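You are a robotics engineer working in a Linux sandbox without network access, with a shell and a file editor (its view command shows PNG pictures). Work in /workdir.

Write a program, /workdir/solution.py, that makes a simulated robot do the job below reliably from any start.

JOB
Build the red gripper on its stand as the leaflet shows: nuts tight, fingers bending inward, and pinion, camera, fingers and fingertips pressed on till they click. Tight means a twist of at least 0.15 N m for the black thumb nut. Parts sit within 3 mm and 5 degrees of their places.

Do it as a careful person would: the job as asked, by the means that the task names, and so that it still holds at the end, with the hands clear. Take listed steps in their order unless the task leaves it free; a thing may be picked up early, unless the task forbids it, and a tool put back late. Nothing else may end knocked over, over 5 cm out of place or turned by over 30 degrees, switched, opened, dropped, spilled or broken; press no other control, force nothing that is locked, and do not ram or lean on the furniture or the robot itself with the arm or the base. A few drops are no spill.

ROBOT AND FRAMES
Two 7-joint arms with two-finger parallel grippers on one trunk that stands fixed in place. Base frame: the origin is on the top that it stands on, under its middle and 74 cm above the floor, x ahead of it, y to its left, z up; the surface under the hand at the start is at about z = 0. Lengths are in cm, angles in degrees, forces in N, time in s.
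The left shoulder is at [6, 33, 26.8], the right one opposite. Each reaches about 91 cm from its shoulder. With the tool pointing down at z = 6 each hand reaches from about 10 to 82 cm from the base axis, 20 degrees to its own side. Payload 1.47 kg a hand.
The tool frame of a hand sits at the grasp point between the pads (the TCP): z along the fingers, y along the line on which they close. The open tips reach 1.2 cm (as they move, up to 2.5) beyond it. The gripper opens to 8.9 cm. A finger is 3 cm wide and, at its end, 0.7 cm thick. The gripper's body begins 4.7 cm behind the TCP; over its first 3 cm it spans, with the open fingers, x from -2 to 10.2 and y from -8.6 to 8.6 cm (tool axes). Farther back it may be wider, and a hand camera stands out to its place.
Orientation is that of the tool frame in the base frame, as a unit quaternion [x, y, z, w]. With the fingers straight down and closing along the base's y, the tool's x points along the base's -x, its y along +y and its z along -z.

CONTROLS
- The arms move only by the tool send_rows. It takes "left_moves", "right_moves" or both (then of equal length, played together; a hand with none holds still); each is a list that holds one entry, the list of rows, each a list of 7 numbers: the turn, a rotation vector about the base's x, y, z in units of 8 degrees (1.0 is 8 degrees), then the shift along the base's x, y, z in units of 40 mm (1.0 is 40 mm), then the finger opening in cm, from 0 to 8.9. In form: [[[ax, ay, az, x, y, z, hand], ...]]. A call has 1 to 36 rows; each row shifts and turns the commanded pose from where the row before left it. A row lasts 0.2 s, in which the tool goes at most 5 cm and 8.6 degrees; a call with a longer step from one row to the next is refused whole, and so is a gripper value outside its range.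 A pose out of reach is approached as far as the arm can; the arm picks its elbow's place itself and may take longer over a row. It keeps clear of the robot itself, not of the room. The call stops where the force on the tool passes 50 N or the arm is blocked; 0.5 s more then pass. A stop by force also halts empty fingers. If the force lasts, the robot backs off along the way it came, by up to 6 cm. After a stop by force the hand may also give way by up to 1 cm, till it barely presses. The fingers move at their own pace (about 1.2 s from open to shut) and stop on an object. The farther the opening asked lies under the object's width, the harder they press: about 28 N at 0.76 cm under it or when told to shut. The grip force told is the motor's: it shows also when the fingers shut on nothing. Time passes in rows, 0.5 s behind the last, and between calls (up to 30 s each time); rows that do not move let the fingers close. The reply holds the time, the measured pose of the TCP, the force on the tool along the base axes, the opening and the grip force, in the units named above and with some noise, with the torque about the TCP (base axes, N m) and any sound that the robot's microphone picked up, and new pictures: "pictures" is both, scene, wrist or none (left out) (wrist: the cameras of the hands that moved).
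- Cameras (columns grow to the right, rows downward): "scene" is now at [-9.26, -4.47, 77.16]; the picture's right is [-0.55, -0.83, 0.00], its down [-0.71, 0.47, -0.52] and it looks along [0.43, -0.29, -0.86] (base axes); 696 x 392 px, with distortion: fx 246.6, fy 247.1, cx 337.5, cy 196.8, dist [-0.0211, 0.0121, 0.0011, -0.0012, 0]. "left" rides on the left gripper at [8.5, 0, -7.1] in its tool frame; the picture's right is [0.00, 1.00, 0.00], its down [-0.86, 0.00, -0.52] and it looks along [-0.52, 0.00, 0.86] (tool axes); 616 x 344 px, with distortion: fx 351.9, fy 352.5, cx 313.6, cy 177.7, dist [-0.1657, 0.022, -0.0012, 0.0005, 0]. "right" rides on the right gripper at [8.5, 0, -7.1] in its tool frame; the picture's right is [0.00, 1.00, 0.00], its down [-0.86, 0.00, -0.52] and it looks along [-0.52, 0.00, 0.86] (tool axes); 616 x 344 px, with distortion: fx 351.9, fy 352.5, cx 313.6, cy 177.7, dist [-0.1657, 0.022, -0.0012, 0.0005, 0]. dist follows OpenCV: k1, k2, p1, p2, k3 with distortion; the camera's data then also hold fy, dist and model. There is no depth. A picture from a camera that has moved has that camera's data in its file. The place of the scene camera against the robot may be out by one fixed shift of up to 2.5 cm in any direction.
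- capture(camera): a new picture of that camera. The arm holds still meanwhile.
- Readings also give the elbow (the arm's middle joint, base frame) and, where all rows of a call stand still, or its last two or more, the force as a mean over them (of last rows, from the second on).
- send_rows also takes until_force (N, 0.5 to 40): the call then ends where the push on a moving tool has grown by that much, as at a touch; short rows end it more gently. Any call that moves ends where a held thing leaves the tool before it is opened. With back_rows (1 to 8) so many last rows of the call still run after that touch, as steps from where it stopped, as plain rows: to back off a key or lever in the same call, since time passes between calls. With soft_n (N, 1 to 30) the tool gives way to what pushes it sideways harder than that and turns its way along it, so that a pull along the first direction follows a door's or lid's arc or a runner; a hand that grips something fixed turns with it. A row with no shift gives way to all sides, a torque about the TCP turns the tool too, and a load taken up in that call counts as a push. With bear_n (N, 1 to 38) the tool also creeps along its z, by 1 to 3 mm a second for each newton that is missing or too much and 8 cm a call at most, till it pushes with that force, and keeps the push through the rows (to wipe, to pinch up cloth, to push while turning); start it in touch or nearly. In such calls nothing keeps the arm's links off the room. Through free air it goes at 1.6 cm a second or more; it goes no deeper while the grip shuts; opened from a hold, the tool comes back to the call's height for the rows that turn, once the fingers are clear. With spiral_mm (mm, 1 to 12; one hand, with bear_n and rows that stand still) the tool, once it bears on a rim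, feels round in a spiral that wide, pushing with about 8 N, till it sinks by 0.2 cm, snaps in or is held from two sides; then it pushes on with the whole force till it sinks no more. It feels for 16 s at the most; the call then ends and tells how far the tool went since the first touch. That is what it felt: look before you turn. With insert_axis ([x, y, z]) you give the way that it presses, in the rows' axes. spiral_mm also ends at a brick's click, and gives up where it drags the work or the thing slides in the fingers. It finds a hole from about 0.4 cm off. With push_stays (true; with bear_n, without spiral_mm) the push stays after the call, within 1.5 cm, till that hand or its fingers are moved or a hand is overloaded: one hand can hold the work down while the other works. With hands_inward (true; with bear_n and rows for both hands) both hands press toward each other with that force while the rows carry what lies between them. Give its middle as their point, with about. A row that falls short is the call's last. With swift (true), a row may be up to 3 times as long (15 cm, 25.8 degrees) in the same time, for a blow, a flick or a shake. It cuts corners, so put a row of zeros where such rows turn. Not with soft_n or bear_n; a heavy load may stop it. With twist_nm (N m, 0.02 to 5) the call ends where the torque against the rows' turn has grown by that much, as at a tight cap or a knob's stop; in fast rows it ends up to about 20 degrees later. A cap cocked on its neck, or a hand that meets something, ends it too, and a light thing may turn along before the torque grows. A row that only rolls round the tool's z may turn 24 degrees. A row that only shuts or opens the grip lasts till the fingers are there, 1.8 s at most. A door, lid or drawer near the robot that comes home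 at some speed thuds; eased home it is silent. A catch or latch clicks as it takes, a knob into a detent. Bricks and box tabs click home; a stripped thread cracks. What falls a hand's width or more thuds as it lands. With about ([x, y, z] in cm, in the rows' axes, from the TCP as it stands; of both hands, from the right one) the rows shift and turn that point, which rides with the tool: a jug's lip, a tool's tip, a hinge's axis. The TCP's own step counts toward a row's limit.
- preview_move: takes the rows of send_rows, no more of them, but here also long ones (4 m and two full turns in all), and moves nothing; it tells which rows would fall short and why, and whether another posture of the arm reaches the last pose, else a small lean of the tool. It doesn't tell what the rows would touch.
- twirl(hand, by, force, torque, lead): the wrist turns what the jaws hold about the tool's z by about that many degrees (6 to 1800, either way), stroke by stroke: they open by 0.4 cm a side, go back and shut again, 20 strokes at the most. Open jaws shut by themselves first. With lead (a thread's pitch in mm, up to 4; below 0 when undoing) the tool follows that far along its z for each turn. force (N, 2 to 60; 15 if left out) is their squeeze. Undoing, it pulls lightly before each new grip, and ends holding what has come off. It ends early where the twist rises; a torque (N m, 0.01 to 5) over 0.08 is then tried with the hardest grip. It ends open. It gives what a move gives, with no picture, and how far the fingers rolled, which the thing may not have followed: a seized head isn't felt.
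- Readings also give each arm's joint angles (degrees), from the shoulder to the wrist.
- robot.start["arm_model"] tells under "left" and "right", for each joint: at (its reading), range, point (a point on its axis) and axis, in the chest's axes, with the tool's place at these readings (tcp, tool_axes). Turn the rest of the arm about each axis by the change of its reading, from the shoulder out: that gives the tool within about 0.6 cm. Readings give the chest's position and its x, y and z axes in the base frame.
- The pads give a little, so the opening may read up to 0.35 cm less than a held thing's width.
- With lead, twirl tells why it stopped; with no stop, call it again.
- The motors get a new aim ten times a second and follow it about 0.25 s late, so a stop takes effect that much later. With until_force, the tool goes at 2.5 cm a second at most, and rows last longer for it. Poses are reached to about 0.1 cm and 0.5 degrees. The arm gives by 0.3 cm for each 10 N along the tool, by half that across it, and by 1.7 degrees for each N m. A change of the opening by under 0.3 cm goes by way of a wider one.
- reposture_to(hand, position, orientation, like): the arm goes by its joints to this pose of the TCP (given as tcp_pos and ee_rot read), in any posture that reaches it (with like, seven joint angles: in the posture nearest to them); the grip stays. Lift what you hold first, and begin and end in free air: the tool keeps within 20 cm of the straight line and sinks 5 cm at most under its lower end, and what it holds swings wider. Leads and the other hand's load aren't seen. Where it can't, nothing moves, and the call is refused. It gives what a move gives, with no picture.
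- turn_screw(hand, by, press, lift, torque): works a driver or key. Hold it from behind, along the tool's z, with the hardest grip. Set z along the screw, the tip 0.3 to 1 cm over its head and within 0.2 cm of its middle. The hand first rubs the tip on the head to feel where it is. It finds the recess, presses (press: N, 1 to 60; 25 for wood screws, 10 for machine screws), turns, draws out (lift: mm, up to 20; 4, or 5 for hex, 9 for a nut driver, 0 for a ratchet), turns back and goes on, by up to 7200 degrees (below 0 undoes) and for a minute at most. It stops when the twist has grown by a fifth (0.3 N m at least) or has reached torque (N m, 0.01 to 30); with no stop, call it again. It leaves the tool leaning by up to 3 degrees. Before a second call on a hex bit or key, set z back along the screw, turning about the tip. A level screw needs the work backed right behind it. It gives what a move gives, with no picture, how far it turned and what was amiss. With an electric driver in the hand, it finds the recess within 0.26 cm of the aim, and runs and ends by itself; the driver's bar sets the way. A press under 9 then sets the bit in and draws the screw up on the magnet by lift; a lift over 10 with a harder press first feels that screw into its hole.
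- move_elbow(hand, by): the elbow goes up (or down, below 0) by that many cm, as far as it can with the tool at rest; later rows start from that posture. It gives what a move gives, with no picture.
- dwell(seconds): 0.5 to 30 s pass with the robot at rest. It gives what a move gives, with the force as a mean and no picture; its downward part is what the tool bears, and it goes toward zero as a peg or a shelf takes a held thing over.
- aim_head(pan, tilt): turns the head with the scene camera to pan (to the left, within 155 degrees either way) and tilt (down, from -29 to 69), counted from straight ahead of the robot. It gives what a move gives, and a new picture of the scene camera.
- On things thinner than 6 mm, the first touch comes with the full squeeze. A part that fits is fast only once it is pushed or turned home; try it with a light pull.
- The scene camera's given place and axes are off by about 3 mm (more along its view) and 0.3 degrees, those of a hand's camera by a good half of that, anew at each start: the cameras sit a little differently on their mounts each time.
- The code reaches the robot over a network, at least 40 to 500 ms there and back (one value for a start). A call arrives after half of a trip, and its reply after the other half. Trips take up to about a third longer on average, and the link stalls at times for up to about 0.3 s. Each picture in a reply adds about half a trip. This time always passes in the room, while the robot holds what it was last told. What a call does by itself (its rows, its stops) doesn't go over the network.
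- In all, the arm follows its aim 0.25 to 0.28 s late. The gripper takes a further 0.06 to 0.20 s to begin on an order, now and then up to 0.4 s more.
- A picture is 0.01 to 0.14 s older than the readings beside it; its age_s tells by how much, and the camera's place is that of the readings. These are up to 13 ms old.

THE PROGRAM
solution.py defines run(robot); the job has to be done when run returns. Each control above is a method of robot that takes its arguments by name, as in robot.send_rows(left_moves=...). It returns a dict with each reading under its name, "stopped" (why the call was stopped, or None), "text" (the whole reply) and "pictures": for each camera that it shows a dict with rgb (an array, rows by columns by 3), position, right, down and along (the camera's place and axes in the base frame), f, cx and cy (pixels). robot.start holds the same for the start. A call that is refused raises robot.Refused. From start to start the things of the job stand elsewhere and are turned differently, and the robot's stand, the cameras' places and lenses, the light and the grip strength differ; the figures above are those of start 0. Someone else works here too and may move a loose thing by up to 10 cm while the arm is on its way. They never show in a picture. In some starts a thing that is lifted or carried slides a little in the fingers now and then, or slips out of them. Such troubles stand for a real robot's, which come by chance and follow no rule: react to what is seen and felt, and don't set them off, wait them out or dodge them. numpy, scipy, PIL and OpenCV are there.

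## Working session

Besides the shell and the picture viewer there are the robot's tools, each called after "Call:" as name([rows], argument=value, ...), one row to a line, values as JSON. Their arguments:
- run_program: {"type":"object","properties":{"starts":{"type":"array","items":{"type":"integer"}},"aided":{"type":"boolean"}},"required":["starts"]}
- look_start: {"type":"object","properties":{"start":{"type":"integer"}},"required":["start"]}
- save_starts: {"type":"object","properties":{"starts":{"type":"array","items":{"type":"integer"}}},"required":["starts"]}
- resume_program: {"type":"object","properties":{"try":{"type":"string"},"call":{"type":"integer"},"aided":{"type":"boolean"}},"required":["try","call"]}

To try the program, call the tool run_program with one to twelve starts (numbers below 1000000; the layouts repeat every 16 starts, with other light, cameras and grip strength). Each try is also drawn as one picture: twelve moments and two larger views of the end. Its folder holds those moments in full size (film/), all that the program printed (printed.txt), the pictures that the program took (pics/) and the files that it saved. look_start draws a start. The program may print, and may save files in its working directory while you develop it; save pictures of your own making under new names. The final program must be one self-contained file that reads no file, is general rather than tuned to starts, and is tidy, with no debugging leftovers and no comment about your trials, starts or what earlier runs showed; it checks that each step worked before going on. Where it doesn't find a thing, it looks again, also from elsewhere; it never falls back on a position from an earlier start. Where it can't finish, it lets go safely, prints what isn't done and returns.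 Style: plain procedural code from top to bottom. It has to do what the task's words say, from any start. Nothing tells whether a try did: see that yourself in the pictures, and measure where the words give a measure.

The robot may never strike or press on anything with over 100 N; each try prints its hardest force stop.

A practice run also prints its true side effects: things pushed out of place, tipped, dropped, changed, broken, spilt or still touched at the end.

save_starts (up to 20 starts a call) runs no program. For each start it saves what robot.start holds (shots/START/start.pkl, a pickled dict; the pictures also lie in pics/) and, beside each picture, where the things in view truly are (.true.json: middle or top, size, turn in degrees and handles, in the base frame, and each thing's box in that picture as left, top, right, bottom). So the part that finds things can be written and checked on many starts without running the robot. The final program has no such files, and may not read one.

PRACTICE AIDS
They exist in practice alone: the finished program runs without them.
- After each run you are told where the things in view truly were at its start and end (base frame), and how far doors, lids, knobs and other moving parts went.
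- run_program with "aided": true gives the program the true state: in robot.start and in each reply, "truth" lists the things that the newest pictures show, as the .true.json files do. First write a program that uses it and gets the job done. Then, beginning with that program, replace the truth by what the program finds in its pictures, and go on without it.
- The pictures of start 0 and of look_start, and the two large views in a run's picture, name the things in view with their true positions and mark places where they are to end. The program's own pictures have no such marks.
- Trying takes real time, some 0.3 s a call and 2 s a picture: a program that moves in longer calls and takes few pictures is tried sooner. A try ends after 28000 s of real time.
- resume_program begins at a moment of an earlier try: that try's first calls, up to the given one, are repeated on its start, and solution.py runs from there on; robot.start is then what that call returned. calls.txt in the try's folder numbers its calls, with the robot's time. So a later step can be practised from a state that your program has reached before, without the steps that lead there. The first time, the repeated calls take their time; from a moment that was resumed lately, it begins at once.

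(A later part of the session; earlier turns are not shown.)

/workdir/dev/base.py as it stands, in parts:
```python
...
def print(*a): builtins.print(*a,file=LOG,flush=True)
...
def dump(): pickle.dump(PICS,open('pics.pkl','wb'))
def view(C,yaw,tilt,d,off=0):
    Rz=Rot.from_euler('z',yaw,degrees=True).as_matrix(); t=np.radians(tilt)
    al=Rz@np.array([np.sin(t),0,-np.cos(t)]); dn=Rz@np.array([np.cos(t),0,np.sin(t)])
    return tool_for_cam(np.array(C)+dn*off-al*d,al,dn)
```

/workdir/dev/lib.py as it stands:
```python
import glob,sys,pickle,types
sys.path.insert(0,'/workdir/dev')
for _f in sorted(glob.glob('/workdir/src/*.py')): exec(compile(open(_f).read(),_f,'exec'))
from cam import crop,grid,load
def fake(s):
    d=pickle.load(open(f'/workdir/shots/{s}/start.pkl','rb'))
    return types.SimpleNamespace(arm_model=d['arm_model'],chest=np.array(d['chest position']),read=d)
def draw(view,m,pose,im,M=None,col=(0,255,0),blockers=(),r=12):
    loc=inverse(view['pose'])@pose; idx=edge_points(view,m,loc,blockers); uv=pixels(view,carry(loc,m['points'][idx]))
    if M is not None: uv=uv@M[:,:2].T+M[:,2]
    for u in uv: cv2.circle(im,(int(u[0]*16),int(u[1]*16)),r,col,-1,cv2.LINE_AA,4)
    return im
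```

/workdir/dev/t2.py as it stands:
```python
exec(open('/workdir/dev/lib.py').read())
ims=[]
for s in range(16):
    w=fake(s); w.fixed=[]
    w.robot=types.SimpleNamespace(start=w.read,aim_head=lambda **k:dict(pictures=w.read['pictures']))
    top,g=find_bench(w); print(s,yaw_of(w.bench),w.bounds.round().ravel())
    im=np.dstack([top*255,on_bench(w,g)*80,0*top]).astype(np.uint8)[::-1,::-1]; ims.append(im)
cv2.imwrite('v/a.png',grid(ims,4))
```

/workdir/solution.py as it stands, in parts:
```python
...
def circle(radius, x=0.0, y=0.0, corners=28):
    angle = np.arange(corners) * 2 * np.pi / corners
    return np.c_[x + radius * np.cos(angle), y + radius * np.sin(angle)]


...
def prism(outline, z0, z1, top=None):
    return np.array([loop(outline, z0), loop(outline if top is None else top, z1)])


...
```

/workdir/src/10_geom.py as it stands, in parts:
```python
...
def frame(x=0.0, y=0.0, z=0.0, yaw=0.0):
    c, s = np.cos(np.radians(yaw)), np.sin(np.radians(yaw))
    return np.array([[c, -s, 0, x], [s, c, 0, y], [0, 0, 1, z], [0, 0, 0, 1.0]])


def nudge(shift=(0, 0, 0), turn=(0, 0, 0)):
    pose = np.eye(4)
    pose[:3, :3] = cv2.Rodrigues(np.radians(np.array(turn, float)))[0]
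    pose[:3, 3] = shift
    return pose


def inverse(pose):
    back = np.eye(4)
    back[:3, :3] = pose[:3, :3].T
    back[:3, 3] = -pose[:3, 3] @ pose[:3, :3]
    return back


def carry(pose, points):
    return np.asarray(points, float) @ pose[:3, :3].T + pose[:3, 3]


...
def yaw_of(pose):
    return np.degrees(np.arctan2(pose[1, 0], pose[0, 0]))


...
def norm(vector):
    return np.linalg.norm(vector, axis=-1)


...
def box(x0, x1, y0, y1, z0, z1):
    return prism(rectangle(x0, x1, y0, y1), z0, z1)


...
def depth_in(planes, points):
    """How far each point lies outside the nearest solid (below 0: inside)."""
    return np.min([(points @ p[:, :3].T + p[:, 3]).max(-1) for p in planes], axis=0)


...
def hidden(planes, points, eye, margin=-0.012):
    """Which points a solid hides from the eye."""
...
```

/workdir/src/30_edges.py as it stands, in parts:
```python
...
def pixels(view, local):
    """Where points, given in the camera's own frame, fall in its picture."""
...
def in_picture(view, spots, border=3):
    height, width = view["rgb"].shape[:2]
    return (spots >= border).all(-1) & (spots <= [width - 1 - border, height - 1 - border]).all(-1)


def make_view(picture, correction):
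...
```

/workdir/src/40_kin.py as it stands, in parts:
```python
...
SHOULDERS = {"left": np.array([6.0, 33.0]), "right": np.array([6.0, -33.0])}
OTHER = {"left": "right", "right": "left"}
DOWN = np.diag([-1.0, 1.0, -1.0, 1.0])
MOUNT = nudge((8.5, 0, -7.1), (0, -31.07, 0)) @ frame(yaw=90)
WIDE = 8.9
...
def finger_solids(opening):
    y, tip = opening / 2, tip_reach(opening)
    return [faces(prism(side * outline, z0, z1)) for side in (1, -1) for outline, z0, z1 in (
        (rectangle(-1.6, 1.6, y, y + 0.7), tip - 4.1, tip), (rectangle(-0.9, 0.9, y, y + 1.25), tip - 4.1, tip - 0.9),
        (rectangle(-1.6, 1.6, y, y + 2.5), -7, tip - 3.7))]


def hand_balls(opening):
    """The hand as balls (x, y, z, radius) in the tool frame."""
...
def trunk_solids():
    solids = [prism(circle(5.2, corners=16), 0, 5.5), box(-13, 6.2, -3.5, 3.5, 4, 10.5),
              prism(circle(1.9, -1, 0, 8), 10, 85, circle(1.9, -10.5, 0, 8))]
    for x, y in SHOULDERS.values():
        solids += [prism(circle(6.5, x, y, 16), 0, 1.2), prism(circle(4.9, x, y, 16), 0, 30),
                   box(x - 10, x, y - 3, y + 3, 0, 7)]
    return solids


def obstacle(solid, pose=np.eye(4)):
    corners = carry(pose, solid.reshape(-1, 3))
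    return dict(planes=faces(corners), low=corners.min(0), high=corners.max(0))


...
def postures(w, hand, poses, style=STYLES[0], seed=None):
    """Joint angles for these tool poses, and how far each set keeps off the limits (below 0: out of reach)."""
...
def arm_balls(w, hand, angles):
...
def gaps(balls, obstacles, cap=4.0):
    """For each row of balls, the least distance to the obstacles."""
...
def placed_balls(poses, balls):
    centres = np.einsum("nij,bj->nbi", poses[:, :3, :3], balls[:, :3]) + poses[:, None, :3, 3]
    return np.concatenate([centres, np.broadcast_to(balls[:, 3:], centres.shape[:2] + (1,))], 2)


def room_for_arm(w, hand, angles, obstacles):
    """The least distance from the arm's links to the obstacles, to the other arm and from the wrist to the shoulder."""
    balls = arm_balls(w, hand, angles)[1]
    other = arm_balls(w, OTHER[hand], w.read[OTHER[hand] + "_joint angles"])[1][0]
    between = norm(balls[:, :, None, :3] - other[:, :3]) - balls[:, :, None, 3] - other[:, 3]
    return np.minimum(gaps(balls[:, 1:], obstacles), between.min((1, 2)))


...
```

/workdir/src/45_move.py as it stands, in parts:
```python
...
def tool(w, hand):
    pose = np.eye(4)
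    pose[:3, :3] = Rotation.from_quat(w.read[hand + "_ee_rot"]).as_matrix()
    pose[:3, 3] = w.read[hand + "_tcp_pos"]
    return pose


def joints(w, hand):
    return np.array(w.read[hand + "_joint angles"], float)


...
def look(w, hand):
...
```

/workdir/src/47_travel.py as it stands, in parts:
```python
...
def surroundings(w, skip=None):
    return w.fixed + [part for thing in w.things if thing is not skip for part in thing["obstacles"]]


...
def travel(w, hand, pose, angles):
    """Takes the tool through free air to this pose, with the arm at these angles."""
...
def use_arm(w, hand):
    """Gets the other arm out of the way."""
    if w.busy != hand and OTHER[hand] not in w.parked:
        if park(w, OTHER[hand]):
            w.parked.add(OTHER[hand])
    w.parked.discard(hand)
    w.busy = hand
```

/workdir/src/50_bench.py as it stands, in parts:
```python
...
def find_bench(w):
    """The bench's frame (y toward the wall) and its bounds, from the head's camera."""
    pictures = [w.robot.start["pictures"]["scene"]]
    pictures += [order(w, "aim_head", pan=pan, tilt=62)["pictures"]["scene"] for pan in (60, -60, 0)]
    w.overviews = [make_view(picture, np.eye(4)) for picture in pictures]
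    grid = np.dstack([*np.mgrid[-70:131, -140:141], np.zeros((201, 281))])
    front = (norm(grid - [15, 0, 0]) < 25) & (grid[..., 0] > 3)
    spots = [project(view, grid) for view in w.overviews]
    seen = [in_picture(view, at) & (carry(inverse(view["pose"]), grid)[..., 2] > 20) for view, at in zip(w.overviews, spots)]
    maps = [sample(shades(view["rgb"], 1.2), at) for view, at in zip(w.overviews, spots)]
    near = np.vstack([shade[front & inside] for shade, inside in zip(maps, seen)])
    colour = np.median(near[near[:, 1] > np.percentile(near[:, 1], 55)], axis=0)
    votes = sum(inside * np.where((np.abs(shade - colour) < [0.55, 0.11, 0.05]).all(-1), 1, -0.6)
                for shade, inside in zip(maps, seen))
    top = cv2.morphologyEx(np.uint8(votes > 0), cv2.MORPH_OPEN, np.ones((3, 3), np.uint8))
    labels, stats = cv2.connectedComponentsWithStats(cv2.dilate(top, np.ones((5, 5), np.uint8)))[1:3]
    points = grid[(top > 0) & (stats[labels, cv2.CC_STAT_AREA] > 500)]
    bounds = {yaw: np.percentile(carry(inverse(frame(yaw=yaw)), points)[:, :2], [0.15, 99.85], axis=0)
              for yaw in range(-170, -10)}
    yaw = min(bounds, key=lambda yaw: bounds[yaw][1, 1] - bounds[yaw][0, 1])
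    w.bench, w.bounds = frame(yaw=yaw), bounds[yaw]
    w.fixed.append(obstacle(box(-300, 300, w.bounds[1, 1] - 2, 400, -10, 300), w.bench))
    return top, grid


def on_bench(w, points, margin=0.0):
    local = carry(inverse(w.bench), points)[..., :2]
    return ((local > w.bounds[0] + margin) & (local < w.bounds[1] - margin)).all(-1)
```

View /workdir/v/a.png

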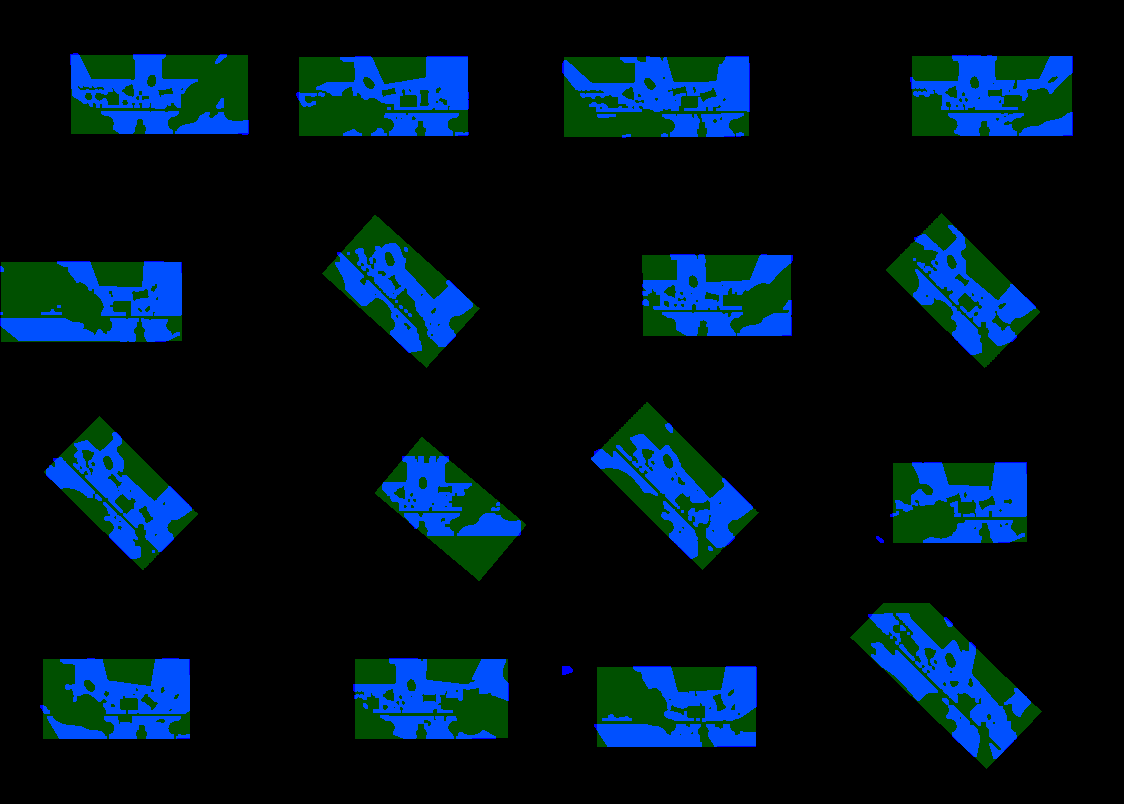

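```bash
cd /workdir && python - <<'EOF'
s=open('src/50_bench.py').read()
a=s.index("    bounds = {yaw:"); b=s.index("    w.fixed.append(obstacle(box(-300")
s=s[:a]+'''    points = points + np.random.default_rng(0).uniform(-0.5, 0.5, points.shape)
    yaws = np.arange(-170, -10, 0.5)
    rows = [np.histogram(points @ frame(yaw=yaw)[:3, 1], np.arange(-200, 200))[0] for yaw in yaws]
    w.bench = frame(yaw=yaws[(np.diff(rows) ** 2).sum(1).argmax()])
    w.bounds = np.percentile(carry(inverse(w.bench), points)[:, :2], [0.15, 99.85], axis=0)
'''+s[b:]
s+='''

def clear_sight(w, view, points):
    """Which of these points the view shows, not hidden by the fingers, the robot or the leaflets."""
    local = carry(inverse(view["pose"]), points)
    shown = in_picture(view, pixels(view, local), 12) & (local[:, 2] > 3) & (np.abs(local[:, :2]).max(1) < 1.3 * local[:, 2])
    for planes, pose in view["blockers"]:
        back = inverse(pose)
        shown[shown] = ~hidden(planes, carry(back, local[shown]), back[:3, 3], 0.5)
    shown[shown] = ~hidden([thing["planes"] for thing in w.fixed], points[shown], view["pose"][:3, 3], 0.5)
    return shown


def viewpoints(w, hand, height, turns):
    """Free poses from which the hand's camera looks steeply down, with the arm's angles."""
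    poses = np.array([frame(*SHOULDERS[hand], height, bearing) @ frame(radius, 0, 0, 180 + turn) @ DOWN @ nudge(turn=(0, 18, 0))
                      for bearing in range(-150, 151, 15) for radius in (26, 36, 46, 56, 66) for turn in turns])
    poses = poses[on_bench(w, poses[:, :3, 3], -12)]
    angles, spare = postures(w, hand, poses)
    poses, angles = poses[spare > 4], angles[spare > 4]
    obstacles = surroundings(w)
    free = np.minimum(gaps(arm_balls(w, hand, angles)[1][:, 1:], obstacles), gaps(placed_balls(poses, hand_balls(WIDE)), obstacles)) > 2.5
    return list(zip(poses[free], angles[free]))


def survey(w, height, cells, turns=(0, 80, -80), enough=12):
    """Looks down on these cells of the bench; yields each view."""
    for hand in OTHER:
        options = []
        blank = dict(make_view(w.robot.start["pictures"][hand], np.eye(4)), blockers=[(finger_solids(WIDE), inverse(MOUNT))])
        for pose, angles in viewpoints(w, hand, height, turns):
            eye = pose @ MOUNT
            steep = norm(cells[:, :2] - eye[:2, 3]) < 0.9 * eye[2, 3]
            steep[steep] = clear_sight(w, dict(blank, pose=eye), cells[steep])
            options.append((pose, angles, steep))
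        yield hand, options


def sweep(w, height, cells, turns=(0, 80, -80), enough=8):
    options = dict(survey(w, height, cells, turns))
    wanted, hand = np.ones(len(cells), bool), w.busy or "left"
    own = {hand: (norm(cells[:, :2] - SHOULDERS[hand]) < norm(cells[:, :2] - SHOULDERS[OTHER[hand]]) + 10) for hand in OTHER}
    for hand, share in ((hand, own[hand]), (OTHER[hand], True), (hand, True)):
        while options[hand]:
            gains = np.array([(steep & wanted & share).sum() for pose, angles, steep in options[hand]])
            effort = np.array([np.abs((angles - joints(w, hand)) * [1, 1, 1, 1, 1, 1, 0.5]).max() for pose, angles, steep in options[hand]])
            if gains.max() < enough:
                break
            pose, angles, steep = options[hand].pop((gains / (120 + effort) * (gains >= enough)).argmax())
            use_arm(w, hand)
            if travel(w, hand, pose, angles):
                wanted &= ~steep
                yield look(w, hand)


def bench_cells(w):
    cells = np.dstack([*np.mgrid[-70:100:3, -110:111:3], np.full((57, 74), 1.0)]).reshape(-1, 3)
    reach = np.min([norm(cells[:, :2] - shoulder) for shoulder in SHOULDERS.values()], axis=0)
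    return cells[on_bench(w, cells, 1) & (reach < 76) & (depth_in([thing["planes"] for thing in w.fixed], cells) > 1)]
'''
open('src/50_bench.py','w').write(s)
EOF
python dev/t2.py
cat > dev/sim.py <<'EOF'
# a kinematic stand-in for the robot, to test planning offline
exec(open('/workdir/dev/lib.py').read())
class Fake:
    class Refused(Exception): pass
    def __init__(s,n):
        s.w=fake(n); s.start=s.w.read; s.r=dict(s.start); s.calls=[]
    def aim_head(s,**k): return dict(s.r,pictures=s.start['pictures'])
    def reposture_to(s,hand,position,orientation,like):
        d=np.abs(np.array(like)-s.r[hand+'_joint angles']).max()
        s.r.update({hand+'_tcp_pos':position,hand+'_ee_rot':orientation,hand+'_joint angles':like,'stopped':None}); s.calls.append((hand,np.round(position),np.round(like),round(d))); return dict(s.r)
    def capture(s,camera): s.calls.append('pic'); return dict(pictures=s.start['pictures'])
EOF
cat > dev/x2.py <<'EOF'
import types,pickle,time
LOG=open('log.txt','w')
def log(*a): print(*a,file=LOG,flush=True)
def world(robot):
    w=types.SimpleNamespace(robot=robot,read=dict(robot.start),arm_model=robot.start['arm_model'],chest=np.array(robot.start['chest position']),
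        things=[],held=None,busy=None,parked=set(),fixed=[obstacle(s) for s in trunk_solids()])
    w.aim={h:tool(w,h) for h in OTHER}; w.grip={h:WIDE for h in OTHER}
    w.correction={'left':np.eye(4),'right':np.eye(4),'scene':np.eye(4)}
    return w
def run(robot):
    w=world(robot); find_bench(w); log(yaw_of(w.bench),w.bounds.round().ravel(),w.read['time'])
    cells=bench_cells(w)
    cells=cells[carry(inverse(w.bench),cells)[:,1]<w.bounds[1,1]-12]
    w.things=[dict(obstacles=[obstacle(box(-300,300,w.bounds[1,1]-38,400,0,27),w.bench)])]
    views=[]
    for v in sweep(w,33,cells):
        views.append(v); log(v['hand'],tool(w,v['hand'])[:3,3].round(),joints(w,v['hand']).round(),w.read['time'],time.process_time())
    for v in views+w.overviews: v.pop('tone')
    pickle.dump(dict(views=views,overviews=w.overviews,bench=w.bench,bounds=w.bounds),open('views.pkl','wb'))
    log('end',w.read['time'],len(views))
EOF
cat > dev/t3.py <<'EOF'
exec(open('/workdir/dev/sim.py').read())
import os; os.chdir('/tmp')
exec(open('/workdir/dev/x2.py').read())
for s in map(int,sys.argv[1:]):
    r=Fake(s); t=time.time(); run(r); print(s,time.time()-t,r.calls.count('pic'),len(r.calls))
    if len(sys.argv)<4:
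        for c in r.calls:
            if c!='pic': print(c)
EOF
python dev/t3.py 5 0; python dev/t3.py 1 2 3 4 6 7 8 9 10 11 12 13 14 15
```

```text
0 -90.0 [-70.  -3. 108.  76.]
1 -89.5 [-123.   -5.   47.   74.]
2 -89.5 [-139.   -6.   48.   74.]
3 -89.5 [-72.  -6.  90.  75.]
4 -90.0 [-140.  -10.   41.   70.]
5 -135.0 [-113.  -24.   27.   56.]
6 -90.0 [-60.  -4.  89.  77.]
7 -134.5 [-113.  -25.   27.   54.]
8 -134.5 [-112.  -25.   28.   54.]
9 -90.0 [-38.  -3.  99.  76.]
10 -135.0 [-132.  -27.   26.   54.]
11 -90.0 [-91. -10.  43.  70.]
12 -90.0 [-98.  -5.  49.  75.]
13 -89.5 [-67.  -6.  87.  75.]
14 -90.0 [-106.  -13.   54.   67.]
15 -135.0 [-163.  -25.   27.   56.]
5 12.813697338104248 9 30
('right', array([ 35., -22.,  38.]), array([ 20., -31.,   0., 121.,   0.,  91.,   0.]), 130)
('left', array([41., 42., 33.]), array([ -3., -24.,   0., 125., -18.,  80.,  95.]), 56)
('left', array([29., 20., 33.]), array([ 47., -44.,   0., 138., -18.,  88.,  98.]), 50)
('left', array([60., 47., 33.]), array([-15.,   2.,   0., 104.,   0.,  56.,  -0.]), 98)
('left', array([38.,  9., 37.]), array([ 38., -30.,   0., 127.,  -0.,  65.,   0.]), 53)
('left', array([ 6.,  7., 33.]), array([ 90., -61.,   0., 150.,  -0.,  73.,   0.]), 53)
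('left', array([47., 10., 45.]), array([33., -7.,  0., 92., -9., 85., 42.]), 58)
('left', array([63., 66., 33.]), array([-23.,  47.,   0.,  34., -18.,  98.,  84.]), 58)
('left', array([47., 52., 33.]), array([-25.,  -6.,   0., 107.,  -0.,  79.,  85.]), 73)
('left', array([42., 10., 33.]), array([ 33., -11.,   0., 111.,  -0.,  79.,  85.]), 57)
('left', array([ 6., -7., 33.]), array([ 90., -16.,   0., 116.,  -0.,  79.,  85.]), 57)
('left', array([ 6., -7., 33.]), array([ 90., -16.,   0., 116.,  -0.,  79.,   0.]), 85)
('left', array([  6., -13.,  33.]), array([ 90., -18.,   0., 124.,  -0.,  56.,   0.]), 24)
('left', array([ 6.,  6., 58.]), array([ 90., -17.,   0.,  72.,  -0., 126.,   0.]), 70)
('left', array([ 6.,  7., 33.]), array([107., -44.,   0., 138., -18.,  88.,  98.]), 98)
('left', array([24.,  9., 33.]), array([ 61., -34.,   0., 131.,  -9.,  84.,  49.]), 49)
('left', array([40., 24., 33.]), array([ 15., -25.,   0., 124.,  -0.,  81.,  -0.]), 49)
('left', array([70., 16., 33.]), array([15., 23.,  0., 76., -0., 63., -0.]), 48)
('left', array([39., 69., 38.]), array([-48.,  -4.,   0.,  99.,  -0.,  77.,  -0.]), 63)
('left', array([-5., 62., 38.]), array([-110.,  -31.,    0.,  121.,   -0.,   91.,   -0.]), 63)
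('right', array([ 31., -26.,  33.]), array([ 32., -44.,   0., 138., -18.,  88.,  98.]), 98)
0 1.1509389877319336 10 26
('right', array([ -5., -62.,  38.]), array([-110.,  -31.,    0.,  121.,   -0.,   91.,   -0.]), 91)
('left', array([46., 10., 33.]), array([ 21.,  -5.,   0., 108.,  18.,  78., -93.]), 39)
('left', array([31., 40., 33.]), array([-32., -44.,   0., 138.,  18.,  88., -98.]), 53)
('left', array([24., 51., 33.]), array([-62., -44.,   0., 138.,  18.,  88., -98.]), 30)
('left', array([31., 33., 32.]), array([ -0., -44.,   0., 138.,   0.,  88.,  -0.]), 98)
('left', array([24., 15., 33.]), array([ 62., -44.,   0., 138., -18.,  88.,  98.]), 98)
('left', array([37., 29., 33.]), array([ 22., -34.,   0., 132., -18.,  84.,  96.]), 40)
('left', array([37., 51., 33.]), array([-18., -24.,   0., 125., -18.,  80.,  95.]), 40)
('left', array([17., 65., 35.]), array([-64., -28.,   0., 123.,  -9.,  85.,  47.]), 47)
('left', array([-5., 62., 38.]), array([-110.,  -31.,    0.,  121.,    0.,   91.,   -0.]), 47)
('right', array([ 24., -64.,  33.]), array([-72., -24.,   0., 125.,  18.,  80., -95.]), 95)
('right', array([ 50., -45.,  33.]), array([-15., -18.,   0., 124.,  -0.,  56.,   0.]), 95)
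('right', array([31., -8., 33.]), array([ 33., -24.,   0., 125.,  18.,  80., -95.]), 95)
('right', array([ 43., -49.,  32.]), array([-24., -15.,   0., 116.,  -0.,  79.,  -1.]), 94)
('right', array([  6., -79.,  33.]), array([-81.,  -5.,   0., 108., -18.,  78.,  93.]), 94)
('right', array([ 39., -90.,  33.]), array([-60.,  23.,   0.,  76.,  -0.,  63.,   0.]), 93)
1 1.6934843063354492 11 33
2 1.1773114204406738 10 29
3 1.8682384490966797 11 32
4 1.0913081169128418 9 30
6 1.1308820247650146 10 24
7 11.788210391998291 9 26
8 12.636475086212158 9 27
9 1.021796703338623 8 20
10 12.726637840270996 10 27
11 1.2319393157958984 10 30
12 1.1894488334655762 10 31
13 1.2579329013824463 10 26
14 1.2738869190216064 11 34
15 13.37023663520813 9 26
```

```bash
cd /workdir && python - <<'EOF'
s=open('src/40_kin.py').read()
s=s.replace("prism(circle(1.9, -1, 0, 8), 10, 85, circle(1.9, -10.5, 0, 8))]","prism(circle(1.9, -1, 0, 8), 10, 85, circle(1.9, -10.5, 0, 8)), box(-20, 0, -10, 10, 68, 95)]")
open('src/40_kin.py','w').write(s)
EOF
cat src/*.py dev/x2.py > solution.py
```

```text
(no output)
```

Call:
run_program(starts=[5,0,1,4])

```text
start 5: the program ran to its end; ended at 66 s after 31 calls; force stops 0; side effects: none; picture: runs/009_start5/film.png
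truly, at the start (base frame, cm): servo motor middle [47.1, 57.0, 2.5], turned 152.0 degrees; motor driver middle [50.5, 48.9, 1.6], turned 43.0 degrees; spacer sleeve middle [35.1, 27.8, 1.1], turned 84.0 degrees; spacer sleeve middle [34.6, 44.8, 1.1], turned -6.0 degrees; spacer sleeve middle [21.9, 26.1, 1.1], turned -110.0 degrees; spacer sleeve middle [26.4, 22.5, 1.1], turned -105.0 degrees; guide deck middle [47.2, 26.8, 0.8], turned -148.0 degrees; slotted cover middle [15.4, 6.4, 0.7], turned -146.0 degrees; toothed slider middle [55.6, 39.7, 1.6], turned 82.0 degrees; toothed slider middle [4.1, 15.0, 1.6], turned 52.0 degrees; black thumb nut middle [5.5, -16.0, 1.0], turned -26.0 degrees; black thumb nut middle [34.3, 0.5, 1.0], turned 82.0 degrees; black thumb nut middle [21.6, 17.5, 1.0], turned -177.0 degrees; black thumb nut middle [6.3, -8.1, 1.0], turned -110.0 degrees; brass pinion middle [39.7, 16.2, 0.5], turned 37.0 degrees; gripper finger middle [28.4, 28.6, 2.9], turned -175.0 degrees
truly, at the end (base frame, cm): spacer sleeve middle [35.1, 27.8, 1.1], turned 84.0 degrees; spacer sleeve middle [21.9, 26.1, 1.1], turned -110.0 degrees; spacer sleeve middle [26.4, 22.5, 1.1], turned -105.0 degrees; guide deck middle [47.2, 26.8, 0.8], turned -148.0 degrees; slotted cover middle [15.4, 6.4, 0.7], turned -146.0 degrees; toothed slider middle [55.6, 39.7, 1.6], turned 82.0 degrees; toothed slider middle [4.1, 15.0, 1.6], turned 52.0 degrees; black thumb nut middle [5.5, -16.0, 1.0], turned -26.0 degrees; black thumb nut middle [34.3, 0.5, 1.0], turned 82.0 degrees; black thumb nut middle [21.6, 17.5, 1.0], turned -177.0 degrees; black thumb nut middle [6.3, -8.1, 1.0], turned -110.0 degrees; brass pinion middle [39.7, 16.2, 0.5], turned 37.0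 degrees; gripper finger middle [28.4, 28.6, 2.9], turned -175.0 degrees; rubber fingertip middle [13.8, 24.1, 1.0], turned -91.0 degrees; gripper finger middle [18.3, -10.9, 2.9], turned -58.0 degrees; rubber fingertip middle [-4.7, -9.7, 1.0], turned -62.0 degrees

start 0: the program ran to its end; ended at 61 s after 38 calls; force stops 0; side effects: none; picture: runs/009_start0/film.png
truly, at the start (base frame, cm): servo motor middle [19.5, -9.5, 2.5], turned -153.0 degrees; motor driver middle [21.5, -25.8, 1.6], turned 85.0 degrees; spacer sleeve middle [9.6, -46.5, 1.1], turned 87.0 degrees; spacer sleeve middle [37.4, -14.5, 1.1], turned -113.0 degrees; spacer sleeve middle [17.0, -25.0, 1.1], turned 29.0 degrees; spacer sleeve middle [22.5, -42.8, 1.1], turned 40.0 degrees; guide deck middle [36.5, -24.6, 0.8], turned -79.0 degrees; slotted cover middle [29.6, -90.4, 0.7], turned -5.0 degrees; toothed slider middle [21.9, -31.7, 1.6], turned 37.0 degrees; toothed slider middle [43.5, -71.9, 1.6], turned 148.0 degrees; black thumb nut middle [36.0, -55.4, 1.0], turned -125.0 degrees; black thumb nut middle [19.8, -72.2, 1.0], turned 57.0 degrees; black thumb nut middle [39.0, -40.5, 1.0], turned 45.0 degrees; black thumb nut middle [10.4, -42.2, 1.0], turned -1.0 degrees; brass pinion middle [31.1, -7.0, 0.5], turned 81.0 degrees; gripper finger middle [20.4, -57.9, 2.9], turned -70.0 degrees
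truly, at the end (base frame, cm): servo motor middle [19.5, -9.5, 2.5], turned -153.0 degrees; motor driver middle [21.5, -25.8, 1.6], turned 85.0 degrees; spacer sleeve middle [9.6, -46.5, 1.1], turned 87.0 degrees; spacer sleeve middle [37.4, -14.5, 1.1], turned -113.0 degrees; spacer sleeve middle [17.0, -25.0, 1.1], turned 29.0 degrees; guide deck middle [36.5, -24.6, 0.8], turned -79.0 degrees; slotted cover middle [29.6, -90.4, 0.7], turned -5.0 degrees; toothed slider middle [21.9, -31.7, 1.6], turned 37.0 degrees; toothed slider middle [43.5, -71.9, 1.6], turned 148.0 degrees; black thumb nut middle [36.0, -55.4, 1.0], turned -125.0 degrees; black thumb nut middle [19.8, -72.2, 1.0], turned 57.0 degrees; black thumb nut middle [39.0, -40.5, 1.0], turned 45.0 degrees; black thumb nut middle [10.4, -42.2, 1.0], turned -1.0 degrees; brass pinion middle [31.1, -7.0, 0.5], turned 81.0 degrees; gripper finger middle [20.4, -57.9, 2.9], turned -70.0 degrees; rubber fingertip middle [43.8, -57.9, 1.0], turned 34.0 degrees

start 1: the program ran to its end; ended at 63 s after 36 calls; force stops 0; side effects: none; picture: runs/009_start1/film.png
truly, at the start (base frame, cm): servo motor middle [19.5, -12.6, 2.5], turned 179.0 degrees; spacer sleeve middle [7.4, 20.4, 1.1], turned 151.0 degrees; spacer sleeve middle [12.1, 18.1, 1.1], turned -71.0 degrees; spacer sleeve middle [30.7, 26.1, 1.1], turned -50.0 degrees; guide deck middle [38.4, 31.5, 0.8], turned -80.0 degrees; slotted cover middle [32.1, -3.8, 0.7], turned 179.0 degrees; toothed slider middle [24.4, 29.9, 1.6], turned 94.0 degrees; toothed slider middle [28.6, -22.1, 1.6], turned 70.0 degrees; black thumb nut middle [12.5, 23.5, 1.0], turned -150.0 degrees; black thumb nut middle [28.0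, -16.0, 1.0], turned 85.0 degrees; black thumb nut middle [19.1, 6.0, 1.0], turned -164.0 degrees; black thumb nut middle [23.5, -27.6, 1.0], turned -173.0 degrees; brass pinion middle [39.1, 16.6, 0.5], turned 148.0 degrees; gripper finger middle [11.9, 6.8, 2.9], turned -147.0 degrees; rubber fingertip middle [16.7, 13.5, 1.0], turned -179.0 degrees; gripper finger middle [38.7, -17.1, 2.9], turned -127.0 degrees
truly, at the end (base frame, cm): servo motor middle [19.5, -12.6, 2.5], turned 179.0 degrees; motor driver middle [20.9, 35.7, 1.6], turned -88.0 degrees; spacer sleeve middle [7.4, 20.4, 1.1], turned 151.0 degrees; spacer sleeve middle [12.1, 18.1, 1.1], turned -71.0 degrees; spacer sleeve middle [30.7, 26.1, 1.1], turned -50.0 degrees; spacer sleeve middle [19.4, 39.7, 1.1], turned 90.0 degrees; guide deck middle [38.4, 31.5, 0.8], turned -80.0 degrees; slotted cover middle [32.1, -3.8, 0.7], turned 179.0 degrees; toothed slider middle [24.4, 29.9, 1.6], turned 94.0 degrees; toothed slider middle [28.6, -22.1, 1.6], turned 70.0 degrees; black thumb nut middle [12.5, 23.5, 1.0], turned -150.0 degrees; black thumb nut middle [28.0, -16.0, 1.0], turned 85.0 degrees; black thumb nut middle [19.1, 6.0, 1.0], turned -164.0 degrees; black thumb nut middle [23.5, -27.6, 1.0], turned -173.0 degrees; brass pinion middle [39.1, 16.6, 0.5], turned 148.0 degrees; gripper finger middle [11.9, 6.8, 2.9], turned -147.0 degrees

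start 4: the program ran to its end; ended at 56 s after 34 calls; force stops 0; side effects: none; picture: runs/009_start4/film.png
truly, at the start (base frame, cm): servo motor middle [20.9, -0.3, 2.5], turned -135.0 degrees; motor driver middle [39.4, 46.0, 1.6], turned -92.0 degrees; spacer sleeve middle [38.8, 17.6, 1.1], turned -47.0 degrees; spacer sleeve middle [29.2, 29.9, 1.1], turned -62.0 degrees; guide deck middle [2.4, 48.2, 0.8], turned -116.0 degrees; slotted cover middle [36.2, -1.0, 0.7], turned -79.0 degrees; toothed slider middle [43.5, -14.4, 1.6], turned -29.0 degrees; black thumb nut middle [34.3, 26.9, 1.0], turned 77.0 degrees; black thumb nut middle [11.7, -10.1, 1.0], turned 14.0 degrees; black thumb nut middle [32.2, -17.5, 1.0], turned -39.0 degrees; black thumb nut middle [18.3, -13.7, 1.0], turned 125.0 degrees; brass pinion middle [38.3, 28.6, 0.5], turned 179.0 degrees; gripper finger middle [17.1, 10.5, 2.9], turned 109.0 degrees; rubber fingertip middle [12.7, 12.4, 1.0], turned -5.0 degrees; gripper finger middle [21.3, -7.9, 2.9], turned -83.0 degrees; rubber fingertip middle [10.6, -0.9, 1.0], turned 3.0 degrees
truly, at the end (base frame, cm): servo motor middle [20.9, -0.3, 2.5], turned -135.0 degrees; spacer sleeve middle [38.8, 17.6, 1.1], turned -47.0 degrees; spacer sleeve middle [29.2, 29.9, 1.1], turned -62.0 degrees; spacer sleeve middle [26.0, 37.0, 1.1], turned -22.0 degrees; guide deck middle [2.4, 48.2, 0.8], turned -116.0 degrees; slotted cover middle [36.2, -1.0, 0.7], turned -79.0 degrees; toothed slider middle [22.3, 44.7, 1.6], turned 148.0 degrees; toothed slider middle [43.5, -14.4, 1.6], turned -29.0 degrees; black thumb nut middle [34.3, 26.9, 1.0], turned 77.0 degrees; black thumb nut middle [11.7, -10.1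, 1.0], turned 14.0 degrees; black thumb nut middle [32.2, -17.5, 1.0], turned -39.0 degrees; black thumb nut middle [18.3, -13.7, 1.0], turned 125.0 degrees; brass pinion middle [38.3, 28.6, 0.5], turned 179.0 degrees; gripper finger middle [17.1, 10.5, 2.9], turned 109.0 degrees; rubber fingertip middle [12.7, 12.4, 1.0], turned -5.0 degrees; gripper finger middle [21.3, -7.9, 2.9], turned -83.0 degrees
```

```bash
cd /workdir; ls runs; tail -n 20 runs/*_start5/log.txt
```

```text
002_start1
003_start1
004_start1
005_start1
006_start1
007_start1
008_start1
009_start0
009_start1
009_start4
009_start5
-135.0 [-148.  -24.   27.   56.] 6.4
left [41. 42. 33.] [ -3. -24.   0. 125. -18.  80.  95.] 12.5 1.264470536
left [28. 20. 33.] [ 44. -44.   2. 138. -16.  87.  96.] 15.0 1.331397191
left [60. 48. 33.] [-10.   2.  -5. 104.   0.  56.   0.] 18.2 1.397493728
left [ 6.  7. 33.] [ 88. -61.   2. 150.   1.  73.  -2.] 22.6 1.704006002
left [63. 66. 33.] [-23.  47.  -0.  34. -18.  98.  84.] 30.9 4.830042981
left [  6. -13.  33.] [ 87. -18.   3. 124.   1.  56.  -1.] 46.0 7.110515661
left [70. 16. 33.] [14. 23.  1. 76. -1. 63.  0.] 51.1 7.593074557
right [ 31. -26.  33.] [ 33. -44.  -1. 138. -18.  88.  98.] 60.1 7.72656816
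right [15.  2. 33.] [ 73. -38.   1. 139.   1.  61.  -1.] 65.4 9.922355571
end 65.4 9
```

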